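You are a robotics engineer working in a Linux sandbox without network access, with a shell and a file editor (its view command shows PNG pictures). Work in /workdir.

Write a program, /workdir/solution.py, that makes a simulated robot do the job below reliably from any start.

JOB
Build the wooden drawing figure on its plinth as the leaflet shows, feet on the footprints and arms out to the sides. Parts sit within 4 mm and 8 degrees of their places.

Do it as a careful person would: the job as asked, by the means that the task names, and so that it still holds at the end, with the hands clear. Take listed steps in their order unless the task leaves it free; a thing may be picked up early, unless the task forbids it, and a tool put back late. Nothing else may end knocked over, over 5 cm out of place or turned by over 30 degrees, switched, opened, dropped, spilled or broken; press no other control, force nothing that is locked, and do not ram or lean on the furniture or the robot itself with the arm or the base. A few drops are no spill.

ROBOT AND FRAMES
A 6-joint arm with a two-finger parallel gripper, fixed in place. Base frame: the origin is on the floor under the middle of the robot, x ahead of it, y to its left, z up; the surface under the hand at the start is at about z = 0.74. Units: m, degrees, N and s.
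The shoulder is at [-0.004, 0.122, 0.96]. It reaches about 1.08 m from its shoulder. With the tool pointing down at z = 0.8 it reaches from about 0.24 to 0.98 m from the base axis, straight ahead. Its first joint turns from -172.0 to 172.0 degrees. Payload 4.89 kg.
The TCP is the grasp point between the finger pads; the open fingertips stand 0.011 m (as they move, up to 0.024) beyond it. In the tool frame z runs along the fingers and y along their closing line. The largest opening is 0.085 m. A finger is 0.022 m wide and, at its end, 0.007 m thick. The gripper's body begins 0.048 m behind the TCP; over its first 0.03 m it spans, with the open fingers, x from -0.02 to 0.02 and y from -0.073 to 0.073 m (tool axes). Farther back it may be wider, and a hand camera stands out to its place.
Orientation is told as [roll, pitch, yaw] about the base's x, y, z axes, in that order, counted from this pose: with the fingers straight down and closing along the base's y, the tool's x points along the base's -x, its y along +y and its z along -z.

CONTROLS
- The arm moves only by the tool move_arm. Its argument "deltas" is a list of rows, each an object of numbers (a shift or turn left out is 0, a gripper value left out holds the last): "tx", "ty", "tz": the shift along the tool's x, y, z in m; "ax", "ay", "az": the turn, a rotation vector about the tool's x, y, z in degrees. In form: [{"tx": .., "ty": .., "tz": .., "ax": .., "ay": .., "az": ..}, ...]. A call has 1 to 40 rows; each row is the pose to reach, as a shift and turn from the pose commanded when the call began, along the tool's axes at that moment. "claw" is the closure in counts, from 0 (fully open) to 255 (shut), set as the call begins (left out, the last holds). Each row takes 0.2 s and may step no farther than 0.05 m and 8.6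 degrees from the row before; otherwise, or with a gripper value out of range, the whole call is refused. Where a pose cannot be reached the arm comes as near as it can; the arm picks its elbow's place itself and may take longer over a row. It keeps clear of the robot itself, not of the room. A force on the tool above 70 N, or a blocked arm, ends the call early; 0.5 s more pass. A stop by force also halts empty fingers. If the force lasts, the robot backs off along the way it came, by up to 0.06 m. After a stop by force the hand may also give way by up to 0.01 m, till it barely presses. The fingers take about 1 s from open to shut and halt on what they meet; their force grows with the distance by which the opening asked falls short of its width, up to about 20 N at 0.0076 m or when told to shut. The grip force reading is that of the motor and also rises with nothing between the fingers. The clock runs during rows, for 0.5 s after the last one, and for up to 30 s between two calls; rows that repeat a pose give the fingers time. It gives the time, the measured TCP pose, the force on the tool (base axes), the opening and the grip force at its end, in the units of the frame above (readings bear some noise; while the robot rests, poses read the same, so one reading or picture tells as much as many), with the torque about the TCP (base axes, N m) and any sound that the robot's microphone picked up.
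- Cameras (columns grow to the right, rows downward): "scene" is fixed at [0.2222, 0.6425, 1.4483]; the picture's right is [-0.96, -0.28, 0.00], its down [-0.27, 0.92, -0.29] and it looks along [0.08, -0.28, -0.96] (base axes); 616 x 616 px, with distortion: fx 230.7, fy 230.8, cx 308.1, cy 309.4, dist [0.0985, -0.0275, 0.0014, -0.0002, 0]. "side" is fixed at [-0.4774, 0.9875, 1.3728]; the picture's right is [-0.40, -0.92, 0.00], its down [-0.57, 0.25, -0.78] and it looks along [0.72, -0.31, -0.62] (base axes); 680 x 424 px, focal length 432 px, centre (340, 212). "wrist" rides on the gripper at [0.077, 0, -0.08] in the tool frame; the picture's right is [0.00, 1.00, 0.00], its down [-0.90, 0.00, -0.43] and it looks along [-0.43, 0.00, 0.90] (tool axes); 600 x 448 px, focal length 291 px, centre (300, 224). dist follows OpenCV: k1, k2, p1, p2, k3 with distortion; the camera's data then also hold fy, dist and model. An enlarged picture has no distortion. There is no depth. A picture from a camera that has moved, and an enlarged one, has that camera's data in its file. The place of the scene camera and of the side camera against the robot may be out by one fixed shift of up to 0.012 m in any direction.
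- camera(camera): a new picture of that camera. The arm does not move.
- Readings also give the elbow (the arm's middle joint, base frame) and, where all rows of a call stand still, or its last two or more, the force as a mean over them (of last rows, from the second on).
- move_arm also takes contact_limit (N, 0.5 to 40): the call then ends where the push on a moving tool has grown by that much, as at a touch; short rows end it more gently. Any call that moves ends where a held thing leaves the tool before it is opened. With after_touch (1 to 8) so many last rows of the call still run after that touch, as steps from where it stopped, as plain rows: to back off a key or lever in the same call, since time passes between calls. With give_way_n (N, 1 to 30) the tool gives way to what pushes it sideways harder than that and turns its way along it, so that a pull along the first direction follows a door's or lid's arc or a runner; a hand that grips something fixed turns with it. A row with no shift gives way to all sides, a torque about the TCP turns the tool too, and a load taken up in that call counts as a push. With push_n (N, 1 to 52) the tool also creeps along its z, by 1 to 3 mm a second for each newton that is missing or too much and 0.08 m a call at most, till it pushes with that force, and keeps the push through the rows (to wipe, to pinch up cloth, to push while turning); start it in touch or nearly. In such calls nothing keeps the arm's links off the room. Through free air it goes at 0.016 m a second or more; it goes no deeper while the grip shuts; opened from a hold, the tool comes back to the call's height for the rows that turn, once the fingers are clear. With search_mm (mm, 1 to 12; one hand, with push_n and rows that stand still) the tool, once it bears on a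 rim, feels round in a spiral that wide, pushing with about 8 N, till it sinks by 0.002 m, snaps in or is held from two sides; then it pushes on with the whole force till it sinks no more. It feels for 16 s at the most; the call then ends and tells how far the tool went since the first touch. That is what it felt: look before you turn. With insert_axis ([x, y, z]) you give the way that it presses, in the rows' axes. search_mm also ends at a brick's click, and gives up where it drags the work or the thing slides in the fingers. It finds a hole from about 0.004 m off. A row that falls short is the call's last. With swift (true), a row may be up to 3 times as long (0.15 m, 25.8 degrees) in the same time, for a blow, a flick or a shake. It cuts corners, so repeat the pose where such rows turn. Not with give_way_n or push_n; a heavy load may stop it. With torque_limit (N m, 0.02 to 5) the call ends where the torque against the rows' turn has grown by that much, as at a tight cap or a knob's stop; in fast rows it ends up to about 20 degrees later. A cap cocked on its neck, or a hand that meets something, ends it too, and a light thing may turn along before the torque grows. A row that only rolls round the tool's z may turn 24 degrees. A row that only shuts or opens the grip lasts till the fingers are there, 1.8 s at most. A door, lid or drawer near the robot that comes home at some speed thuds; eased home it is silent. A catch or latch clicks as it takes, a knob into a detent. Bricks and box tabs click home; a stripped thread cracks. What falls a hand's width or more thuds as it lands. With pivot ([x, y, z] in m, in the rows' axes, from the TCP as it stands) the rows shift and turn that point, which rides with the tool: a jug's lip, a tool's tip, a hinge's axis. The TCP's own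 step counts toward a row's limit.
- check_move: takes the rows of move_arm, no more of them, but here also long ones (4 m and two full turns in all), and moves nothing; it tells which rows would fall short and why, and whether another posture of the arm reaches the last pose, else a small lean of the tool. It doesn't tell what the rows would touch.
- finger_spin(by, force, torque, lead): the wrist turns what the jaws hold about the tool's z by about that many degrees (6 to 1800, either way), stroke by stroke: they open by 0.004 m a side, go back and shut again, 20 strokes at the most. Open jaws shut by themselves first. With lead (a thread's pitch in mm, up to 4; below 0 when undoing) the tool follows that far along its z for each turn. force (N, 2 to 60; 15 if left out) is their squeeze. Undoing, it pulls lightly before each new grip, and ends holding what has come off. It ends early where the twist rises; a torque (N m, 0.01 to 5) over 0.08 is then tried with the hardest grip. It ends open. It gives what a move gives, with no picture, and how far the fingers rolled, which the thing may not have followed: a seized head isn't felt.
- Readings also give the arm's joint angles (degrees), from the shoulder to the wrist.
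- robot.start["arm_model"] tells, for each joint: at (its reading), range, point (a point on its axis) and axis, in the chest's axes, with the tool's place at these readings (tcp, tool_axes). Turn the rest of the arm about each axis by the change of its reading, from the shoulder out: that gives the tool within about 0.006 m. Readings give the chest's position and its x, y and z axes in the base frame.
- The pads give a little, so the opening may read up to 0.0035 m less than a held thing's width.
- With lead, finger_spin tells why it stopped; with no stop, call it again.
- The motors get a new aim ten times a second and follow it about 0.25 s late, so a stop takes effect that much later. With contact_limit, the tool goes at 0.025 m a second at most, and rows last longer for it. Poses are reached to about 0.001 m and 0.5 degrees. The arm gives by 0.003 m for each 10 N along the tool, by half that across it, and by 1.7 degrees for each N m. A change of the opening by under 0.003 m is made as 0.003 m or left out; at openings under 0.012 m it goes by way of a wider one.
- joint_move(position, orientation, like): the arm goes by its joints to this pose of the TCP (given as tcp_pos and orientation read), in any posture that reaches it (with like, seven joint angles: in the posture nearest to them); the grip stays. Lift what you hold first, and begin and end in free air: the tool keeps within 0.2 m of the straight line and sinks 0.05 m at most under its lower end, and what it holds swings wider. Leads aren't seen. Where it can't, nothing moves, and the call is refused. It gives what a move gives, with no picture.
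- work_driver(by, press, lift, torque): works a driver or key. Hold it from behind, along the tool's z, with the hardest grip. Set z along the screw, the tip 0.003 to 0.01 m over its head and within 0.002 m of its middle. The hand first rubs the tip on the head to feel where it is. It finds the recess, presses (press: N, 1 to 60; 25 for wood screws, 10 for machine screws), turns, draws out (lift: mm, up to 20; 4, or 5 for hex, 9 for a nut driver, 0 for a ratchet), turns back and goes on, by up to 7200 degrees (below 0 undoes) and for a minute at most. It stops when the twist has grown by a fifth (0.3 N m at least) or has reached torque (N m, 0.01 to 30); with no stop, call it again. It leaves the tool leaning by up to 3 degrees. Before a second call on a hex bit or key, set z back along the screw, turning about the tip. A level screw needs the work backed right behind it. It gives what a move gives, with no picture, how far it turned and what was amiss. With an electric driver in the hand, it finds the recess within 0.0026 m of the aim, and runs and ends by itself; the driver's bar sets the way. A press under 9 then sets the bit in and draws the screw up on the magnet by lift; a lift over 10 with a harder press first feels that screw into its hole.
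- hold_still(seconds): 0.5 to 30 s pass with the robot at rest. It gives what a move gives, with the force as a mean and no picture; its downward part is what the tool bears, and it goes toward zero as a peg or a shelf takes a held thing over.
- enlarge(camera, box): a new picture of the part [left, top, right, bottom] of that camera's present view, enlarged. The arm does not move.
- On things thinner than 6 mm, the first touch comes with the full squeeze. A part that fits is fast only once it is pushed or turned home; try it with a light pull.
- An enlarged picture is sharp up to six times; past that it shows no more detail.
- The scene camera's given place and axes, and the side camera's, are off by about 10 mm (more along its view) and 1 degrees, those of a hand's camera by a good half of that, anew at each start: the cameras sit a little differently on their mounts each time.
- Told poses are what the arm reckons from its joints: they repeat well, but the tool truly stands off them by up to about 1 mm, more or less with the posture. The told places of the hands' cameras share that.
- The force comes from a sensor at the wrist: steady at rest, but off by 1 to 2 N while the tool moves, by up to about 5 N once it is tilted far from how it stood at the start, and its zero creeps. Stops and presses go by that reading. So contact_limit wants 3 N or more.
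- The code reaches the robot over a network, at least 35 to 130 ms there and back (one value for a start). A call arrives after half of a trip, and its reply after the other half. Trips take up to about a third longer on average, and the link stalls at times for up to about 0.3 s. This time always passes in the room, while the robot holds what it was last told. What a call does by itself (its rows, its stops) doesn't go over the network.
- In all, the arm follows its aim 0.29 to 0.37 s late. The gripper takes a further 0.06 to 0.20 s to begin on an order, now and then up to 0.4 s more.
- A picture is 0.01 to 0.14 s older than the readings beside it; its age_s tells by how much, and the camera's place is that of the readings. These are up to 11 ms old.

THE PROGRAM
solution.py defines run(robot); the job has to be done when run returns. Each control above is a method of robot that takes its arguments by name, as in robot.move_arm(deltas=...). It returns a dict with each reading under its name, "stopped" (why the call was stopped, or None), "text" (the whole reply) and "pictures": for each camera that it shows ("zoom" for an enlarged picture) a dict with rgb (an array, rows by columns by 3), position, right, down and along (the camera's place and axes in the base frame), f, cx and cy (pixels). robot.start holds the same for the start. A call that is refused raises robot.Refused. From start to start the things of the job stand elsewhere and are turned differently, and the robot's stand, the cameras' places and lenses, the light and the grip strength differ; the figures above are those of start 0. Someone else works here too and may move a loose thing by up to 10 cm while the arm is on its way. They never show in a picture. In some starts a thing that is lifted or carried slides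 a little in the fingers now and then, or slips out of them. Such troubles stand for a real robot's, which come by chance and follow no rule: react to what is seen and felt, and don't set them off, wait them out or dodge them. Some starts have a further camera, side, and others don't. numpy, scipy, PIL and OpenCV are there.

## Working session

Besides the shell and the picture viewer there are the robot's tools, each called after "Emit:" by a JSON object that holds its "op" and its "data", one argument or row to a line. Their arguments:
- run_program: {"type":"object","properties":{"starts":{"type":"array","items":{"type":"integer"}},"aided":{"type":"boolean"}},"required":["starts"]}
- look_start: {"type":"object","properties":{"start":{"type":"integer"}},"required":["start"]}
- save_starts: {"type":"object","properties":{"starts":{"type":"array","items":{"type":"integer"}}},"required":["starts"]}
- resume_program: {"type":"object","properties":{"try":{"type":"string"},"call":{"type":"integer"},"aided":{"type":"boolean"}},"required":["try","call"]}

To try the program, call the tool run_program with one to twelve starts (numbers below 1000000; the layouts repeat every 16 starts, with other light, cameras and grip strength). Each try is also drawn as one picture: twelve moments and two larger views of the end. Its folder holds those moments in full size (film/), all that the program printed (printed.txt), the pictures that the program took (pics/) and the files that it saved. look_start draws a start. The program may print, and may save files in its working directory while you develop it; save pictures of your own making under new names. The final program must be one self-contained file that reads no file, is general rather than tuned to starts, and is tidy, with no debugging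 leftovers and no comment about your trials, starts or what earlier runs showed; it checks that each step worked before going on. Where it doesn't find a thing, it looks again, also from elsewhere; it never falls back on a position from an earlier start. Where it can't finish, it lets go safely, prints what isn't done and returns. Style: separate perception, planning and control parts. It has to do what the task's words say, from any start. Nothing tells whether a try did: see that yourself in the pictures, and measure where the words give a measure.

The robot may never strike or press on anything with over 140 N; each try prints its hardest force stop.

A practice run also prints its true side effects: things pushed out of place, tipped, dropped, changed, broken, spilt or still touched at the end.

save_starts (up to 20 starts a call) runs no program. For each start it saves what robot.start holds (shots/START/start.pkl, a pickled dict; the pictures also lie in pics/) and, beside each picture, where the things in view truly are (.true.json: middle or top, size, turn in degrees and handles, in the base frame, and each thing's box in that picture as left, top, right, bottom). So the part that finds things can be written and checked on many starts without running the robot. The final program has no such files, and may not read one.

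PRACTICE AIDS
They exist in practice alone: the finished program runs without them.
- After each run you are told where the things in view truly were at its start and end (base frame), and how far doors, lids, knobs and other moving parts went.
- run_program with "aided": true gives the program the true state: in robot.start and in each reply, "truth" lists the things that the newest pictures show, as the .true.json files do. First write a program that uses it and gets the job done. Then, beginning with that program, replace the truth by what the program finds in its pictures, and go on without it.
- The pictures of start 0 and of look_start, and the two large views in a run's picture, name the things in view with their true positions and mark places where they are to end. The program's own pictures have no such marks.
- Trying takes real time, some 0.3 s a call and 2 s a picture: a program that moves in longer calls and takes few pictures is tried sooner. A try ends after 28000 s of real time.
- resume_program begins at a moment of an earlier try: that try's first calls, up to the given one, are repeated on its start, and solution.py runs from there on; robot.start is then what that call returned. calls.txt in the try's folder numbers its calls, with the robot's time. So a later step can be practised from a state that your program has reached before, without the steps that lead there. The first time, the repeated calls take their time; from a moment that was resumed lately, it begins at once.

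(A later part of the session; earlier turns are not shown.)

```bash
cd /workdir && cat src/e_kinematics.py
```

```text
# ======================================================================================
# Planning, part 1: what the arm reaches, the room that it takes up, and its ways
# ======================================================================================

class Kinematics:
    """The arm in its elbow-up posture, with lengths from the robot's own model."""

    def __init__(self, start):
        model = start["arm_model"]
        chest = pose_of(start["chest position"], np.array(start["chest axes"]).T)
        points = apply(chest, np.array(model["point"]))
        tcp = apply(chest, np.array(model["tcp"]))
        tool_z = chest[:3, :3] @ model["tool_axes"][2]
        lateral = chest[:3, :3] @ model["axis"][1]
        self.base = points[0]
        self.offsets = (points[[1, 3, 5]] - self.base) @ lateral
        flat = points - np.outer((points - self.base) @ lateral, lateral)
        self.upper, self.fore = np.linalg.norm(flat[3] - flat[1]), np.linalg.norm(flat[4] - flat[3])
        self.hand = (tcp - points[5]) @ tool_z
        self.wrist = np.linalg.norm(tcp - self.hand * tool_z - points[5])
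        limits = np.array(model["range"])[[0, 1, 3, 4, 5, 6]] + np.outer([5, 5, 12, 8, 30, 8], (1, -1))
        limits[1, 0] = -4  # leaning farther back, the upper arm meets the robot's body
        limits[4, 0] = 30
        self.limits = np.radians(limits)

    def solve(self, tool):
        """Joint angles for a tool pose, or None if there are none."""
        z = tool[:3, 2]
        out = tool[:3, 3] - self.hand * z - self.base
        radius = np.hypot(out[0], out[1])
        if radius < self.offsets[2] + 0.05:
            return None
        pan = np.arctan2(out[1], out[0]) - np.arcsin(self.offsets[2] / radius)
        radial, lateral = heading(pan), heading(pan + np.pi / 2)
        rise = np.arctan2(z @ radial, -z[2])
        axis = np.cos(rise) * radial + np.sin(rise) * Z
        r, h = out @ radial - self.wrist * np.cos(rise), out[2] - self.wrist * np.sin(rise)
        bend = (r * r + h * h - self.upper ** 2 - self.fore ** 2) / (2 * self.upper * self.fore)
        if abs(bend) > 1:
            return None
        bend = np.arccos(bend)
        lift = np.arctan2(r, h) - np.arctan2(self.fore * np.sin(bend), self.upper + self.fore * np.cos(bend))
        return np.array([pan, lift, bend, lift + bend + rise, np.arccos(z @ lateral),
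                         np.arctan2(tool[:3, 1] @ axis, -tool[:3, 0] @ axis)])

    def reaches(self, tool):
        joints = self.solve(tool)
        return joints is not None and np.all((joints > self.limits[:, 0]) & (joints < self.limits[:, 1]))

    def forward(self, joints):
        """The tool's pose, and the links as capsules (end, end, radius)."""
        pan, lift, bend, pitch, lean, roll = joints
        radial, lateral = heading(pan), heading(pan + np.pi / 2)
        rise = pitch - lift - bend
        axis, down = np.cos(rise) * radial + np.sin(rise) * Z, np.sin(rise) * radial - np.cos(rise) * Z
        z = np.cos(lean) * lateral + np.sin(lean) * down
        other = np.cos(lean) * down - np.sin(lean) * lateral
        x, y = -np.cos(roll) * axis - np.sin(roll) * other, np.sin(roll) * axis - np.cos(roll) * other
        elbow = self.base + self.upper * (np.sin(lift) * radial + np.cos(lift) * Z)
        inner = elbow + self.fore * (np.sin(lift + bend) * radial + np.cos(lift + bend) * Z) + self.offsets[1] * lateral
        wrist = inner + (self.offsets[2] - self.offsets[1]) * lateral
        crossing = wrist + self.wrist * axis
        tool = pose_of(crossing + self.hand * z, np.c_[x, y, z])
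        return tool, [(self.base + self.offsets[0] * lateral, elbow + self.offsets[0] * lateral, 0.065),
                      (elbow + self.offsets[1] * lateral, inner, 0.055),
                      (inner - 0.025 * lateral, wrist + 0.01 * lateral, 0.048),
                      (wrist - 0.025 * axis, crossing, 0.048),
                      (crossing - 0.025 * z, tool[:3, 3] - 0.12 * z, 0.044),
                      (*apply(tool, [(0.082, -0.012, -0.09), (0.082, 0.012, -0.09)]), 0.028),
                      (*apply(tool, [(0.03, 0, -0.11), (0.075, 0, -0.105)]), 0.022)]

    def nearest_reached(self, tool):
        """The pose moved toward the robot or away from it until it is in reach, or None."""
        inward = unit((self.base - tool[:3, 3]) * (1, 1, 0))
        poses = (shifted(tool, inward * k * 0.02) for k in sorted(range(-15, 16), key=abs))
        return next((pose for pose in poses if self.reaches(pose)), None)


class Space:
    """The table and what stands on it, as points that the arm has to keep clear of."""
    ROOMY = 0.025
    TIGHT = 0.003
    LINK_MARGIN = 0.008

    def __init__(self, kinematics, table, top, fixed, things):
        self.kinematics, self.table, self.top = kinematics, table, top
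        self.points = np.concatenate([fixed] + [apply(thing.pose, thing.shape.skin(4 * MM)) for thing in things])
        self.points = self.points[np.argsort(-self.points[:, 2])]
        self.depths = -self.points[:, 2]

    def floor_under(self, thing):
        return max(self.table, thing.points[:, 2].min())

    def above(self, height):
        return self.points[:np.searchsorted(self.depths, -height)]

    def posture_clearance(self, joints, opening, load=None):
        """The least distance from the arm, the hand and its load to anything, up to a little more than ROOMY."""
        tool, links = self.kinematics.forward(joints)
        least = 1.5 * self.ROOMY
        for start, end, radius in links:
            bottom = min(start[2], end[2]) - radius - self.LINK_MARGIN
            least = min(least, bottom - self.table)
            out, along = self.above(bottom - least) - start, end - start
            if len(out):
                out -= np.clip(out @ along / (along @ along), 0, 1)[:, None] * along
                least = min(least, np.sqrt(np.einsum("ij,ij->i", out, out).min()) - radius - self.LINK_MARGIN)
        bottom = hand_bottom(tool, opening)
        least = min(least, bottom - self.table + MM, box_clearance(apply(inverse(tool), self.above(bottom - least)),
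                                                                   finger_boxes(opening)))
        if load is not None:
            pose, corners = tool @ load.pose, load.shape.points
            bottom = np.min(corners @ pose[2, :3]) + pose[2, 3]
            local = apply(inverse(pose), self.above(bottom - least))
            outside = np.maximum(corners.min(0) - local, local - corners.max(0)).max(1)
            least = min(least, bottom - self.table, outside.min(initial=1.0))
        return least

    def clearance(self, tool, opening, load=None):
        if not self.kinematics.reaches(tool):
            return -1.0
        return self.posture_clearance(self.kinematics.solve(tool), opening, load)

    def way_through(self, stops, at_ends):
        """Postures about a centimetre apart through the tool poses, and the clearance that each should have."""
        postures, wanted = [], []
        for index, (start, end) in enumerate(zip(stops, stops[1:])):
            first, last = self.kinematics.solve(start), self.kinematics.solve(end)
            count = int(np.abs(last - first) @ (54, 54, 36, 22, 22, 34)) + 2
            sideways = np.linalg.norm((end - start)[:2, 3]) + 0.1 * gap(start, end)[1]
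            room = np.clip(0.15 * sideways, 2 * self.TIGHT, self.ROOMY)
            postures += list(np.linspace(first, last, count + 1)[1:])
            wanted += [min(room, at_ends) if index in (0, len(stops) - 2) and sideways < 0.12 else room] * count
        return postures, wanted

    def drop_risk(self, postures, load):
        """A measure of how long the load is carried where a fall could take it off the table."""
        places = np.array([apply(self.kinematics.forward(joints)[0], load.middle) for joints in postures[::-12]])
        scatter = 0.35 * np.maximum(places[:, 2] - self.table, 0) + 0.01
        return len(postures) * np.mean(np.exp(-np.maximum(inset(places[:, :2], self.top), 0) / scatter) + 0.04)

    def route(self, start, goal, opening, load=None):
        """Tool poses along the lowest way that keeps clear of everything; with a load, along the safest for it."""
        if self.kinematics.solve(start) is None or not self.kinematics.reaches(goal):
            raise NoWay("a pose is out of reach")
        at_ends = min(self.posture_clearance(self.kinematics.solve(pose), opening, load) for pose in (start, goal)) - MM
        far = load and np.dot(gap(start, goal), (1, 0.1)) > 0.15
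        detours = itertools.chain(self.detours(start, goal), self.low_detours(start, goal) if far else ())
        ways = (self.way_through([start, *vias, goal], at_ends) for vias in detours
                if all(via is not None for via in vias))
        best, best_score = None, -np.inf
        for postures, wanted in sorted(ways, key=lambda way: self.drop_risk(way[0], load)) if far else ways:
            score = 1.0
            for index in sorted(range(len(postures)), key=lambda index: index * 0.618 % 1):
                least = self.posture_clearance(postures[index], opening, load)
                if least < wanted[index]:
                    score = min(score, least / max(wanted[index], MM) if least > min(self.TIGHT, at_ends) else -np.inf)
                if score <= best_score:
                    break
            else:
                best, best_score = postures, score
            if best_score >= 1:
                break
        if best is None:
            raise NoWay("there is no clear way")
        return [self.kinematics.forward(joints)[0] for joints in best[:-1]] + [goal]

    def detours(self, start, goal):
        """Stops between two tool poses: none, then ever higher ones, then such that swerve on the way up or down."""
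        def raised(pose, height, aside=0):
            rise = max(min(start[2, 3], goal[2, 3]) + height - pose[2, 3], 0)
            return self.kinematics.nearest_reached(shifted(pose, Z * rise + aside))

        yield []
        for height in (0.03, 0.06, 0.1, 0.15, 0.2, 0.26, 0.32, 0.4):
            first, last = raised(start, height), raised(goal, height)
            if first is None or last is None:
                continue
            yield [first, last]
            middle = self.kinematics.forward((self.kinematics.solve(first) + self.kinematics.solve(last)) / 2)[0]
            for pull in (0.12, 0.24):
                drawn_in = shifted(middle, unit((self.kinematics.base - middle[:3, 3]) * (1, 1, 0)) * pull)
                if self.kinematics.reaches(drawn_in):
                    yield [first, drawn_in, last]
        for aside in (0.08 * heading(angle * DEG) for angle in range(0, 360, 45)):
            yield [raised(start, 0.1, aside), raised(start, 0.38, aside), raised(goal, 0.38)]
            yield [raised(start, 0.38), raised(goal, 0.38, aside), raised(goal, 0.1, aside)]

    def low_detours(self, start, goal):
        """Stops with which the hand turns and goes much of its way low over the table, and is high only briefly."""
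        low, high = sorted((start, goal), key=lambda pose: pose[2, 3])
        along = (high - low)[:3, 3] * (1, 1, 0)
        for lift, share, aside, over in itertools.product((0.04, 0.09), (0, 0.4), (0, 0.07, -0.07), (0, 0.04)):
            place = low[:3, 3] + share * along + aside * unit(np.cross(Z, along)) + Z * lift
            top = max(high[2, 3] + over, place[2])
            stops = [shifted(low, Z * lift), pose_of(place, high[:3, :3]), pose_of((*place[:2], top), high[:3, :3]),
                     shifted(high, Z * (top - high[2, 3]))]
            yield [self.kinematics.nearest_reached(stop) for stop in stops[::1 if low is start else -1]]


def box_clearance(local, boxes):
    """The least distance from points in the tool frame to the hand's boxes."""
    local = np.c_[np.abs(local[:, :2]), local[:, 2]]
    x, y, z = local[(local[:, 0] < 0.06) & (local[:, 1] < 0.115)].T[:, :, None]
    half, inner, outer, back, front = boxes.T
    return np.max([x - half, inner - y, y - outer, back - z, z - front], 0).min(initial=1.0)
```

```bash
cd /workdir && cat src/h_scout.py
```

```text
# ======================================================================================
# Control, part 2: going to look, and keeping what is known of the table up to date
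# ======================================================================================

class Scout:
    HIGH = 0.41  # above the table; clear of the leaflet and of the finished figure

    def __init__(self, arm, world):
        self.arm, self.world = arm, world

    def travel(self, goal, opening=None):
        """Goes to a tool pose round all that is known, and sets empty fingers to the opening on the way."""
        arm = self.arm
        way = self.world.space().route(arm.aim, goal, max(opening or 0, arm.opening), arm.load)
        arm.follow(way, **({} if opening is None else {"claw": arm.claw_for(opening)}))

    def tour(self, poses, opening=None):
        """Visits those of the poses that can be reached safely; yields the number of each on arrival."""
        for number, pose in enumerate(poses):
            if self.world.space().clearance(pose, max(opening or 0, self.arm.opening), self.arm.load) > Space.TIGHT:
                try:
                    self.travel(pose, opening)
                except NoWay:
                    continue
                yield number

    def views_from(self, poses, points, opening=None, margin=1.15):
        views = [self.arm.look(points, margin) for _ in self.tour(poses, opening)]
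        if not views:
            raise Trouble("there is no place to look from")
        return views

    def views_round(self, hover, wanted, points, opening=None, margin=1.15):
        """Close views of the points from beside a hovering pose, in which the hand doesn't hide the wanted ones."""
        poses = viewpoints(self.world.space(), hover, wanted, opening or self.arm.opening, self.arm.load)
        return self.views_from(poses, points, opening, margin)

    def rise(self, radius=None):
        """Takes the hand up above everything, if asked also to a radius from the robot, and opens it there."""
        aim, kinematics = self.arm.aim, self.world.kinematics
        out = (aim[:3, 3] - kinematics.base) * (1, 1, 0)
        place = kinematics.base + unit(out) * (radius or np.linalg.norm(out))
        place[2] = self.world.table + self.HIGH
        bearings = (yaw_of(aim @ pose_of(rotation=TOOL_DOWN)), outward_bearing(kinematics, place))
        poses = (kinematics.nearest_reached(pose_of(place, turn(Z * bearing) @ TOOL_DOWN)) for bearing in bearings)
        if next(self.tour([pose for pose in poses if pose is not None]), None) is None:
            raise Trouble("there is no clear way up")
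        if not self.arm.load:
            self.arm.set_fingers(WIDEST)

    def withdraw(self):
        self.rise(0.45)

    def find_plinth(self):
        """Looks all round, from here and then from farther to each side, until the plinth shows."""
        kinematics, table = self.world.kinematics, self.world.table
        here = self.arm.aim[:3, 3] - kinematics.base
        places = [kinematics.base + turn(Z * pan * DEG) @ here for pan in (0, 35, -35, 70, -70)]
        poses = [pose_of(place, turn(Z * (outward_bearing(kinematics, place) + turned * DEG)) @ TOOL_DOWN)
                 for place in places for turned in (0, 80, 155, -80)]
        for _ in self.tour(poses):
            for place in plinth_places(self.arm.look(), table):
                body = fit_plinth([self.arm.look(PLINTH.points * 1.3 + place)], place)
                if body.support > 0.58:
                    return Thing(PLINTH, body.pose)
        raise Trouble("the plinth is nowhere to be seen")

    def first_look(self):
        """Finds the plinth, calibrates the camera on it, and maps the table."""
        arm, world = self.arm, self.world
        self.rise()
        plinth = self.find_plinth()
        centre, rim_points = (*plinth.pose[:2, 3], world.table), apply(plinth.pose, PLINTH.points * 1.2)
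        pairs = [(arm.look(), arm.look(rim_points))
                 for _ in self.tour(ring_round(world.kinematics, np.array(centre), 0.36, 8))]
        views, close = (list(some) for some in zip(*pairs))
        arm.white = table_white(views, plinth.pose)
        for view in views + close:
            view.white = arm.white
        for last in (False, True):
            arm.mount, body = calibrate(close, plinth)
            plinth, world.table = Thing(PLINTH, body.pose), body.pose[2, 3]
            for view in views:
                view.mount = arm.mount
            world.leaflet = [leaflet for leaflet in [find_leaflet(stereo_points(views), world.table)] if leaflet]
            world.fixed = np.concatenate([np.zeros((0, 3))] + [apply(leaflet.pose, leaflet.shape.skin(8 * MM))
                                                               for leaflet in world.leaflet])
            if not last:
                close += self.views_from(calibration_poses(world.kinematics, plinth.middle), rim_points)
        if not body.seen:
            arm.mount = np.eye(4)
            raise Trouble("the camera could not be calibrated")
        world.steps[0].thing = plinth
        self.find_parts(views, plinth.pose[:3, 3])
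        low, world.spots, world.top = survey_ground(views, world.table, world.things(), world.things() + world.leaflet)
        world.fixed = np.r_[world.fixed, low]

    def find_parts(self, views, centre):
        """Finds missing parts in wide views, and goes back to those views' places to tell them apart close up."""
        world = self.world
        for _ in range(3):
            known = world.things() + world.leaflet
            shapes = list(dict.fromkeys(world.missing))
            guesses = list(Finder(views, world.table, known, shapes).run(centre, 0.6)) if shapes else []
            rough = [some[0] for some in guesses]
            chosen = [telling_views(views, thing, known + rough) for thing in rough]
            visits, close = [view for view in views[::-1] if any(view in some for some in chosen)], [[] for _ in rough]
            for number in self.tour([view.tool for view in visits]):
                for thing, wanted, taken in zip(rough, chosen, close):
                    if visits[number] in wanted:
                        taken.append(self.arm.look(thing.middle + 0.045 * np.r_[np.eye(3), -np.eye(3)]))
            sightings = [identify(taken, some, known + [thing for thing in rough if thing is not some[0]], world.table)
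                         for taken, some in zip(close, guesses) if len(taken) > 1]
            found = share_out(sightings, world.missing)
            world.loose += found
            if not found:
                return

    def search(self, centre):
        """Looks round a point, forgets loose parts that aren't where they were, and finds missing ones."""
        world = self.world
        centre = np.array((*centre[:2], world.table))
        views = [self.arm.look() for _ in self.tour(ring_round(world.kinematics, centre, self.HIGH, 7), WIDEST)]
        world.loose = [thing for thing in world.loose if still_there(views, thing, world.things(thing))]
        self.find_parts(views, centre)

    def review(self, lost_at):
        """Checks the whole table anew, and searches farther afield while a part is missing."""
        world = self.world
        self.rise()
        self.check_plinth()
        self.check_figure()
        plinth = world.plinth[:3, 3]
        self.search(plinth)
        afield = [plinth + 0.4 * heading(yaw_of(world.plinth) + angle * DEG) for angle in (-90, -30, -150, 20, 160)]
        for centre in [lost_at] + sorted(afield, key=lambda point: np.linalg.norm(point - lost_at)):
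            if world.missing:
                self.search(centre)

    def front_views(self, points):
        """Close views of a piece of the figure from in front."""
        middle, ahead = (points.min(0) + points.max(0)) / 2, yaw_of(self.world.plinth) + np.pi / 2
        poses = (looking_at(middle, 0.27, ahead + turned * DEG, 12 * DEG) for turned in (-50, 0, 50))
        return self.views_from([pose for pose in map(self.world.kinematics.nearest_reached, poses) if pose is not None],
                               points)

    def check_plinth(self):
        """Makes sure of the plinth's place; if it has been moved, the figure has gone with it."""
        world, plinth = self.world, self.world.steps[0].thing
        outward = outward_bearing(world.kinematics, plinth.middle)
        poses = [looking_at(plinth.middle, 0.5, outward + turned * DEG, 12 * DEG) for turned in (-40, 40)]
        views = self.views_from(poses, apply(plinth.pose, PLINTH.points * 1.3))
        body = fit(views, plinth, [4 * MM, 4 * MM, 0.3 * MM, 0, 0, 0.03], others=world.things())
        if not body.seen:
            self.rise()
            found = self.find_plinth()
            views = self.views_from(ring_round(world.kinematics, found.pose[:3, 3], self.HIGH, 3), found.points)
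            body = fit_plinth(views, found.pose[:3, 3])
        if body.seen and gap(body.pose, plinth.pose)[0] > 2 * MM:
            motion = body.pose @ inverse(plinth.pose)
            for thing in world.figure:
                thing.pose = motion @ thing.pose

    def check_figure(self):
        """Looks at the figure's topmost parts and at the places of lost ones, and counts as done what is there."""
        world = self.world
        for step in world.open_steps:
            if step.shape in world.missing and all(parent.thing for parent in step.parents):
                step.thing = Thing(step.shape, step.seat(world.plinth))
        while tops := [step for step in world.steps[1:] if step.thing and not world.borne_by(step)]:
            steps = [step for step in world.steps if any(step in world.linked(top) for top in tops)]
            views = self.front_views(np.concatenate([step.thing.points for step in steps]))
            seen = {step for step, body in fit_figure(views, steps, world.things()).items() if body.seen}
            for step in steps:
                if step.thing and seen.isdisjoint([step, *world.borne_by(step)]) and not self.find_turned(views, step):
                    world.take_out(step)
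            if all(step.thing for step in steps):
                return

    def find_turned(self, views, step):
        """Tells whether a part sits on its peg turned some other way, and notes how."""
        world, moved = self.world, [step, *self.world.borne_by(step)]
        others = world.things(*(other.thing for other in moved))
        most = 180 // step.shape.symmetry if step.shape.symmetry else 0
        turns = [step.thing.pose @ pose_of(rotation=turn(Z * angle * DEG)) for angle in range(-most, most + 1, 10)]
        body = max((fit(views, Thing(step.shape, pose), [1.5 * MM, 1.5 * MM, MM, 0.08, 0.08, 0.08], others=others)
                    for pose in turns), key=lambda body: body.support)
        if body.presence < 0.8 or np.linalg.norm(body.pose[:3, 3] - step.socket) > 0.006:
            return False
        motion = body.pose @ inverse(step.thing.pose)
        for other in moved:
            other.thing.pose = motion @ other.thing.pose
        return True

    def rests_otherwise(self, views, thing):
        """Tells whether close views show a loose part resting another way than was thought, and notes how."""
        others, table = self.world.things(thing), self.world.table
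        (merit, _), (best, other) = (identify(views, guesses, others, table)[thing.shape]
                                     for guesses in ([thing], rests_like(thing, table)))
        if best < max(merit + 0.06, 0.6):
            return False
        before, thing.pose = thing.pose, other.pose
        return thing.turn_from(before) > 20 * DEG

    def locate(self, views, thing, doubt=1.0):
        """Refines a loose part's pose; it has to be there in the newest view, too."""
        others = self.world.things(thing)
        body = fit_loose(views, thing, others, doubt)
        newest = fit_loose(views[-1:], Thing(thing.shape, body.pose), others, 0.1)
        if not (body.support > 0.58 and body.seen and newest.seen):
            self.world.loose.remove(thing)
            raise Trouble(f"the {thing.shape.name} is not where it was")
        thing.pose = body.pose
```

```bash
cd /workdir && cat src/i_builder.py
```

```text
# ======================================================================================
# Control, part 3: the job
# ======================================================================================

class Builder:
    HOVER = 0.035
    DESCENT = (25, 20, 16, 13, 11, 9, 7, 5, 3, 1.5, 0)  # mm over the seat
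    MOST_TROUBLES = 14
    MOST_IMPASSES = 3
    MOST_MOVES = 50

    def __init__(self, robot):
        self.arm, self.world = Arm(robot), World(Kinematics(robot.start))
        self.scout, self.planner = Scout(self.arm, self.world), Planner(self.world)
        self.doubt_at = None  # where something went wrong, until the table has been checked
        self.reviewed = True  # whether the table has been checked since the last move
        self.regrasps = Counter()
        self.trued = []  # the parts in place whose bearing has been seen to
        self.impasses = self.moves = 0

    def build(self):
        """Works until the figure stands or too much has gone wrong; tells whether it stands."""
        for _ in range(self.MOST_TROUBLES):
            try:
                while self.moves < self.MOST_MOVES and self.impasses < self.MOST_IMPASSES:
                    if not self.advance():
                        return True
            except Trouble as trouble:
                print(f"Trouble: {trouble}.")
                self.doubt_at = self.arm.pose[:3, 3] if self.doubt_at is None else self.doubt_at
        return False

    def advance(self):
        """Does the next thing that is due; tells whether there was one."""
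        world = self.world
        if self.arm.load:
            self.set_aside()
        elif not world.steps[0].thing:
            self.scout.first_look()
            self.doubt_at = world.plinth[:3, 3] if world.missing else None
        elif self.doubt_at is not None:
            self.scout.review(self.doubt_at)
            self.doubt_at, self.reviewed, self.trued = None, True, []
        elif world.open_steps:
            self.work_on(world.open_steps[0])
        else:
            self.confirm()
            return False
        return True

    def work_on(self, step):
        self.impasses += 1
        for parent in step.parents:
            self.true_up(parent)
            if abs(parent.yaw_error(self.world.plinth)) > 15 * DEG:
                raise Trouble(f"the {parent.name} is turned too far to build on")
        move = self.planner.early_move(step) or self.planner.next_move(step)
        if move is None:
            raise Trouble(f"the {step.name} is missing or can't be taken")
        self.impasses = 0
        (self.carry_out if move.grasp.width else self.push)(move)

    def carry_out(self, move):
        self.moves += 1
        try:
            move = self.take(move)
        except Trouble:
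            self.planner.failed.append(move.thing.pose @ move.grasp.tool)
            raise
        if move:
            self.reviewed = False
            (self.fit_on if move.step else self.set_down)(move)

    def push(self, move):
        """Pushes a part along the table with the shut fingers; it has to be looked for afterwards."""
        arm, start = self.arm, move.thing.pose @ move.grasp.tool
        self.moves += 1
        self.planner.failed.append(start)
        self.scout.travel(backed_off(start), 0)
        arm.set_fingers(0)
        self.world.loose.remove(move.thing)
        self.doubt_at = move.goal[:3, 3]
        if arm.slide(start, stride=0.01, contact_limit=5):
            arm.slide(move.goal @ move.grasp.tool, stride=0.003, contact_limit=5)
        arm.slide(backed_off(arm.aim), stride=0.01)

    def take(self, move):
        """Looks at a part closely and lifts it; gives the move as it then stands, or None if a new plan is needed."""
        arm, world, scout, thing = self.arm, self.world, self.scout, move.thing
        hover = backed_off(thing.pose @ move.grasp.tool)
        views = scout.views_round(hover, thing.points, thing.points, move.grasp.opening)
        if scout.rests_otherwise(views, thing):
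            return None
        scout.locate(views, thing)
        move = self.planner.again(move, hover)
        scout.travel(backed_off(thing.pose @ move.grasp.tool), move.grasp.opening)
        if not self.reviewed and stray_wood(arm.look(), world.things() + world.leaflet, thing.middle):
            raise Trouble(f"something has come to lie beside the {thing.shape.name}")
        scout.locate(views + [arm.look(thing.points)], thing, 0.15)
        tool = thing.pose @ move.grasp.tool
        if not (arm.slide(tool, stride=0.01, contact_limit=6) and arm.grip(thing, move.grasp)):
            arm.release(move.grasp)
            arm.slide(backed_off(tool))
            world.loose.remove(thing)
            raise Trouble(f"the fingers did not get the {thing.shape.name}")
        world.loose.remove(thing)
        arm.slide(shifted(tool, Z * LIFT), stride=0.006)
        return move

    def set_down(self, move):
        """Stands the held part on the table, feeling for the top."""
        arm = self.arm
        self.scout.travel(shifted(move.goal @ inverse(arm.load.pose), Z * LIFT))
        self.check_grasp()
        tool = move.goal @ inverse(arm.load.pose)
        spare = min(arm.grasp.bottom(tool) - self.world.table - MM, 0.003)
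        if arm.slide(shifted(tool, Z * (0.008 - spare)), stride=0.006, contact_limit=4):
            arm.slide(shifted(tool, Z * -spare), stride=0.0007, contact_limit=3.5)
        self.world.loose.append(settled(arm.held, self.world.table))
        arm.release(arm.grasp)
        arm.slide(backed_off(arm.aim), stride=0.008)

    def set_aside(self):
        """Puts the held part down in the open, to be taken afresh."""
        arm = self.arm
        grasp = replace(arm.grasp, tool=inverse(arm.load.pose))
        move = self.planner.staging(arm.held, grasp=grasp)
        if move is None:
            raise Trouble(f"there is no place to put the {arm.load.shape.name} down")
        self.set_down(move)

    def fit_on(self, move):
        """Lowers the held part onto its pegs, lets go, and checks that it sits there."""
        arm, world, step = self.arm, self.world, move.step
        spin = (inverse(step.seat(world.plinth)) @ move.goal)[:3, :3]

        def tool_at(height):
            return step.seat(world.plinth) @ pose_of(Z * height, spin) @ inverse(arm.load.pose)

        for _ in range(3):
            self.aim(step, tool_at(self.HOVER))
            self.scout.travel(tool_at(0.03))
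            if not self.check_grasp() and self.regrasps[step] < 3:
                print(f"The {step.name} has slid in the fingers.")
                self.regrasps[step] += 1
                return
            arm.send([tool_at(height * MM) for height in self.DESCENT], 2, contact_limit=9)
            if gap(arm.pose, tool_at(0))[0] < 0.003:
                break
            arm.slide(tool_at(self.HOVER), stride=0.005)
        else:
            raise Trouble(f"the {step.name} did not go onto its peg")
        step.thing = Thing(step.shape, step.seat(world.plinth))
        arm.release(arm.grasp)
        arm.slide(backed_off(arm.aim), stride=0.01)
        views = self.scout.views_round(arm.aim, step.thing.points, self.focus(step))
        body = fit_figure(views, world.linked(step), world.things())[step]
        if not body.seen or np.linalg.norm(body.pose[:3, 3] - step.socket) > 0.0035:
            raise Trouble(f"the {step.name} may not sit on its peg")

    def true_up(self, step):
        """Turns a topmost part on its peg until it points the right way. An upper arm is looked at in any case."""
        arm, world, thing = self.arm, self.world, step.thing
        if thing in self.trued or world.borne_by(step) or (step.straight(world.plinth) and step.shape is not UPPER_ARM):
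            return
        self.trued.append(thing)
        for _, grasp in self.planner.picks(thing, True)[:1] * 3:
            views = self.scout.views_round(backed_off(thing.pose @ grasp.tool), thing.points, self.focus(step),
                                           grasp.opening)
            if not fit_figure(views, world.linked(step), world.things())[step].seen or step.straight(world.plinth):
                return
            tool, hinge = thing.pose @ grasp.tool, pose_of(step.socket)
            correction = hinge @ pose_of(rotation=turn(Z * -step.yaw_error(world.plinth))) @ inverse(hinge)
            self.scout.travel(backed_off(tool), grasp.opening)
            if arm.slide(tool, stride=0.01, contact_limit=4) and arm.grip(thing, grasp):
                arm.slide(correction @ tool, contact_limit=4)
                thing.pose = arm.held.pose
            arm.release(grasp)
            arm.slide(backed_off(arm.aim), stride=0.01)

    def focus(self, step):
        """The points that a close picture of a part in place should take in."""
        steps = self.world.linked(step) if step.shape in (UPPER_ARM, FOREARM) else [step]
        return np.concatenate([other.thing.points for other in steps])

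    def check_grasp(self):
        """Measures the part in the fingers; tells whether it sits there as it was taken."""
        arm = self.arm
        body, firm = fit_held(arm.look(arm.held.points, 1.3), arm.load)
        if body.support > 0.55:
            arm.load.pose = body.pose
        return firm

    def aim(self, step, hover):
        """Measures the pegs for the held part from beside its place."""
        world = self.world
        steps = [other for other in world.steps if any(other in world.linked(parent) for parent in step.parents)]
        bearers = np.concatenate([parent.thing.points for parent in step.parents])
        views = self.scout.views_round(hover, bearers[np.linalg.norm(bearers - step.socket, axis=1) < 0.025],
                                       bearers[bearers[:, 2] > step.socket[2] - 0.06], margin=1.4)
        bodies = fit_figure(views, steps, world.things())
        if any(bodies[parent].length > 0.02 and not bodies[parent].seen for parent in step.parents):
            raise Trouble(f"the peg for the {step.name} is not where it was")

    def confirm(self):
        """Checks the finished figure."""
        self.scout.check_figure()
        for step in self.world.steps[1:]:
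            if not step.thing:
                raise Trouble(f"the {step.name} is not in its place")
            self.true_up(step)

    def finish(self):
        """Leaves the hand empty and clear of everything, as far as that can be done safely."""
        for action in ([self.set_aside] if self.arm.load else []) + [self.scout.withdraw]:
            try:
                action()
            except Trouble as trouble:
                print(f"Trouble: {trouble}.")


def run(robot):
    builder = Builder(robot)
    confirmed = builder.build()
    builder.finish()
    faults = builder.world.faults or ([] if confirmed else ["the last check"])
    print("Not done: " + ", ".join(faults) if faults else "The figure is built.")
```

```bash
cd /workdir && cat src/f_grasps.py
```

```text
# ======================================================================================
# Planning, part 2: grasps, and moves from one pose of a part to another
# ======================================================================================

@dataclass
class Grip:
    """Where pads can pinch a part (mm): round a point, along an axis or, without one, any way across z."""
    point: tuple
    width: float
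    axis: np.ndarray = None
    depth: float = 4.0  # how far the fingertips should pass the point
    exact: bool = False  # whether it holds the part truly enough to set it on a peg


GRIPS = {
    FOOT: [Grip((0, -10, 11), 42.1, Y, 8, True), Grip((0, -20, 11), 20.9, X, 8), Grip((0, 0, 18), 14.9),
           Grip((0, -20, 6.8), 13.6, Z, 6), Grip((0, -10, 13), 42.1, Y)],
    SHIN: [Grip((0, 0, 36), 18.3, None, 7, True), Grip((0, 0, 35.1), 70.3, Z, 5), Grip((0, 0, 54.3), 16.8),
           Grip((0, 0, 10), 14.6)],
    THIGH: [Grip((0, 0, 42), 24.0, None, 9, True), Grip((0, 0, 39), 78.1, Z, 5), Grip((0, 0, 60.6), 20.8),
            Grip((0, 0, 12), 18.9)],
    PELVIS: [Grip((0, 0, 12.5), 32.6, Y, 8, True), Grip((0, 0, 12.5), 54.0, X, 8), Grip((0, 0, 36.5), 22.8),
             Grip((0, 0, 27), 53.9, Z, 5)],
    CHEST: [Grip((0, 0, 46.2), 33.2, Y, 18, True), Grip((0, 0, 24), 44.0, X), Grip((0, 0, 62.5), 14.7),
            Grip((0, 0, 38.8), 77.7, Z, 5), Grip((-37, 0, 34), 15.7, Y), Grip((37, 0, 34), 15.7, Y)],
    HEAD: [Grip((0, 0, 22), 29.3, None, 8, True), Grip((0, 0, 20), 40.0, Z, 5)],
    UPPER_ARM: [Grip((25, 0, 8.8), 16.1, Y, 6.3, True), Grip((24.8, 0, 8.3), 69.2, X, 5.5),
                Grip((25, 0, 8.8), 16.1, Z, 5), Grip((0, 0, 8.8), 19.5, Y, 5), Grip((51, 0, 7.8), 16.8, Y, 5)],
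    FOREARM: [Grip((0, 0, 56.5), 9.0, Y, 8, True), Grip((0, 0, 13), 15.8, None, 7, True),
              Grip((0, 0, 24), 15.2, None, 5), Grip((0, 0, 35.1), 70.3, Z, 4), Grip((0, 0, 57), 15.9, X, 2.5)],
}
SHALLOW_PADS = ((5, 0), (4.5, 4), (4.5, -4), (3.2, 6), (3.2, -6), (3.2, 8), (3.2, -8))  # depth and sideways shift, mm
LEANS = np.outer([0, 10, 20, 30, 38, 45, 52, 58, 64, 70], (1, -1)).ravel()[1:] * DEG
LEAN_COST = 1 / (40 * DEG)
STAND_OFF = 0.05
LIFT = 0.03
FLOOR_GAP = 2.2 * MM  # under the fingertips


@dataclass(eq=False)
class Grasp:
    tool: np.ndarray  # in the part's frame
    width: float  # 0 for a push with shut fingers
    cost: float
    cramped: bool = False  # whether it is for a part that is hemmed in

    @property
    def opening(self):
        return self.width and min(self.width + (0.006 if self.cramped else 0.013), WIDEST)

    @property
    def margin(self):
        return 1.2 * MM if self.cramped else Space.TIGHT

    def bottom(self, tool):
        """The height of the hand's lowest point, shut on the part or opened."""
        return min(hand_bottom(tool, opening) for opening in (self.width, self.opening))


@dataclass
class Move:
    thing: Thing
    grasp: Grasp
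    goal: np.ndarray
    cost: float
    step: Step = None  # the step that the move does; without one it sets the part down on the table


def backed_off(tool, distance=STAND_OFF):
    return tool @ pose_of((0, 0, -distance))


def closing_lines(grip, down):
    """The grip's closing lines that lie about level, in the part's frame."""
    if grip.axis is not None:
        return [grip.axis, -grip.axis] if abs(grip.axis @ down) < 0.65 else []
    if abs(down[2]) > 0.95:
        return [heading(angle) for angle in np.arange(0, 360, 15) * DEG]
    return [unit(np.cross(Z, down)), unit(np.cross(down, Z))]


def fits_hand(shape, grasp):
    """Whether the pads meet the part at the grip, and nothing else of the hand meets it."""
    local = apply(inverse(grasp.tool), shape.skin(1.5 * MM))
    between = (np.abs(local[:, 0]) < 0.012) & (local[:, 2] < fingertips(grasp.width) + MM)
    return (np.abs(local[between, 1]).max() < grasp.width / 2 + 1.0 * MM
            and box_clearance(local, finger_boxes(grasp.width)[1:]) > 2 * MM)


def grasps_of(thing, exact):
    """For each way to come at a thing, the grasps that differ in where the pads meet it and how wide they open."""
    down = -thing.pose[2, :3]
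    for rank, grip in enumerate(GRIPS[thing.shape]):
        width = grip.width * MM
        pads = [(grip.depth, 0)] + [(min(grip.depth, depth), aside) for depth, aside in SHALLOW_PADS]
        leans = LEANS[:7] if exact else LEANS[:13] if thing.upright else LEANS
        for y, lean in itertools.product(closing_lines(grip, down) if grip.exact or not exact else (), leans):
            z = turn(y * lean) @ unit(down - (down @ y) * y)
            frame = pose_of(np.array(grip.point) * MM, np.c_[np.cross(y, z), y, z])
            cost = abs(lean) / (20 * DEG) + 1.3 * min(rank, 2)
            yield [Grasp(frame @ pose_of((aside * MM, 0, depth * MM - fingertips(width))), width,
                         cost + 0.1 * abs(aside) + 0.5 * (depth < grip.depth) + 1.5 * cramped, cramped)
                   for cramped in (False, True) for depth, aside in pads]


def pushes_of(thing, way, floor):
    """Places for the shut fingers behind a thing, to push it along a level way."""
    side, points = np.cross(Z, way), apply(thing.pose, thing.shape.skin(4 * MM)) - thing.middle
    behind = thing.middle + way * (np.min(points[np.abs(points @ side) < 0.016] @ way) - 0.017)
    leans = [(0, 0), *itertools.product((15, 30, 42, 54), range(0, 360, 30))]
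    for (lean, bearing), roll, aside in itertools.product(leans, range(0, 360, 45), (0, 4, -4)):
        rotation = turn(heading(bearing * DEG) * lean * DEG) @ turn(Z * roll * DEG) @ TOOL_DOWN
        tool = pose_of(behind + aside * MM * side - fingertips(0) * rotation[:, 2], rotation)
        tool = shifted(tool, Z * (floor + FLOOR_GAP - hand_bottom(tool, 0)))
        yield Grasp(inverse(thing.pose) @ tool, 0.0, lean / 20 + 0.2 * abs(aside), True)


def working_cost(space, tool, grasp):
    """How awkward it is to come to this tool pose along the fingers and to leave it upward; inf if impossible."""
    poses = (tool, backed_off(tool), shifted(tool, Z * LIFT), backed_off(tool, STAND_OFF / 2))
    if not all(space.kinematics.reaches(pose) for pose in poses):
        return np.inf
    cost = angle_between(tool[:3, 2], -Z) * LEAN_COST
    for pose in poses:
        least = space.clearance(pose, grasp.opening)
        if least < grasp.margin:
            return np.inf
        cost += 0.4 * max(1 - least / 0.012, 0)
    joints = space.kinematics.solve(poses[1])
    return cost + 2 * max(1 - joints[2] / (35 * DEG), 0) + 2 * max(abs(joints[5]) / (150 * DEG) - 1, 0)


def picks_of(space, thing, exact, bias=lambda grasp: 0.0):
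    """The grasps that the arm can take the thing with, and their costs, the cheapest first."""
    picks, floor = [], space.floor_under(thing)
    for grasps in grasps_of(thing, exact):
        if not space.kinematics.reaches(thing.pose @ grasps[0].tool):
            continue
        options = [(grasp.cost + bias(grasp), grasp) for grasp in grasps
                   if hand_bottom(thing.pose @ grasp.tool, grasp.width) > floor + FLOOR_GAP]
        for cost, grasp in sorted(options, key=lambda option: option[0]):
            cost += working_cost(space, thing.pose @ grasp.tool, grasp) if cost < np.inf else 0
            if cost < np.inf and fits_hand(thing.shape, grasp):
                picks.append((cost, grasp))
                break
    return sorted(picks, key=lambda pick: pick[0])[:120]


def fall_height(table, goal, grasp):
    """How far over its goal a part has to be let go for the fingertips to stay off the table."""
    return max(table + FLOOR_GAP - grasp.bottom(goal @ grasp.tool), 0)


def landing_cost(thing, rotation, grasp):
    """How risky it is to let a part go on the table with this rotation: only a squat one may fall a little."""
    goal = Thing(thing.shape, stood(thing.shape, rotation, (0, 0, 0)))
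    if (goal.pose @ grasp.tool)[2, 2] > -0.3:
        return np.inf
    fall = fall_height(0, goal.pose, grasp)
    return fall / (2.5 * MM) if fall <= (10 * MM if goal.middle[2] < 0.02 else 0) else np.inf


def settled(thing, table):
    """A part as it comes to rest on the table when it is left to itself: in the nearest way that it can."""
    shape, up = thing.shape, thing.pose[2, :3]
    nearest = max((pose[2, :3] for rest in shape.rests for pose in alike(shape, rest)), key=lambda other: other @ up)
    return Thing(shape, stood(shape, thing.pose[:3, :3] @ swing(nearest, up), np.array((*thing.middle[:2], table))))


def best_move(space, thing, picks, goals, extra=lambda tool: 0.0):
    """The cheapest way to take the thing to one of the goals in one grasp, or None."""
    options = [(cost + extra(tool), angle_between(tool[:3, 2], -Z) * LEAN_COST, grasp, goal)
               for cost, grasp in picks for goal in goals for tool in [goal @ grasp.tool]]
    best = Move(thing, None, None, np.inf)
    for cost, least, grasp, goal in sorted(options, key=lambda option: option[0] + option[1])[:1000]:
        if cost + least >= best.cost - 0.02:
            break
        goal = shifted(goal, Z * fall_height(space.table, goal, grasp))
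        cost += working_cost(space, goal @ grasp.tool, grasp)
        if cost < best.cost:
            best = Move(thing, grasp, goal, cost)
    return best if best.grasp else None


def share_in_sight(tool, points, screens):
    """The share of the points that the wrist camera sees past things that ride with the tool."""
    local = apply(inverse(tool), points)
    ahead = apply(inverse(CAMERA_ON_TOOL), local)
    seen = np.all(np.abs(ahead[:, :2]) < ahead[:, 2:] * (0.95, 0.7), 1)
    for screen in screens:
        eye, targets = (apply(inverse(screen.pose), some) for some in (CAMERA_ON_TOOL[:3, 3], local))
        for piece in screen.shape.pieces:
            seen &= ~piece.hides(eye, targets, MM)
    return seen.mean()


def viewpoints(space, hover, points, opening, load=None):
    """Tool poses round a hovering one from which the camera sees the points from two sides."""
    screens, chosen = [Thing(hand_shape(round(opening, 3)), np.eye(4))] + [load] * bool(load), []
    points = points[::len(points) // 60 + 1]
    for side in (1, -1):
        poses = [hover @ pose_of((x, side * y, z)) for z in (0, -0.02, -0.045, -0.075) for x, y in
                 ((-0.045, 0.04), (-0.02, 0.045), (0, 0.045), (-0.06, 0.015), (-0.07, 0.05), (0, 0.065), (0, 0.025),
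                  (0.02, 0.03), (0, 0))]
        poses.sort(key=lambda pose: -min(share_in_sight(pose, points, screens), 0.8))
        chosen += itertools.islice((pose for pose in poses if space.clearance(pose, opening, load) > 0.01
                                    and all(gap(pose, other)[0] > 0.03 for other in chosen)), 1)
    return chosen if len(chosen) > 1 else chosen + [hover]


def looking_at(point, distance, bearing, lean=0.0):
    """The tool pose whose camera looks at a point, along a bearing, with the fingers leaning that way."""
    rotation = turn(Z * bearing) @ turn(Y * -lean) @ TOOL_DOWN
    camera = pose_of(rotation=rotation) @ CAMERA_ON_TOOL
    return pose_of(np.asarray(point) - distance * camera[:3, 2] - camera[:3, 3], rotation)


def outward_bearing(kinematics, point):
    """The bearing of the camera's view of a point when the wrist is not rolled."""
    return np.arctan2(*(point - kinematics.base)[1::-1]) - 12 * DEG


def calibration_poses(kinematics, point):
    """Near views of a low point with the wrist rolled and leaning in different ways, the fingers above all parts."""
    outward = outward_bearing(kinematics, point)
    sights = ((0.24, 130, 0), (0.24, 40, 0), (0.35, 0, 25), (0.24, -40, 0), (0.24, -130, 0))
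    return [looking_at(point, distance, outward + turned * DEG, lean * DEG) for distance, turned, lean in sights]


def ring_round(kinematics, point, height, count):
    """Tool poses at a height over the point that look at it from all sides."""
    poses, outward = [], outward_bearing(kinematics, point)
    for turned, lean in zip(np.linspace(-150, 150, count) * DEG, itertools.cycle((3 * DEG, 13 * DEG))):
        pose = looking_at(point, (height + 0.08) / np.cos(25 * DEG + lean), outward + turned, lean)
        poses.append(kinematics.nearest_reached(pose_of((*pose[:2, 3], point[2] + height), pose[:3, :3])))
    return [pose for pose in poses if pose is not None]
```

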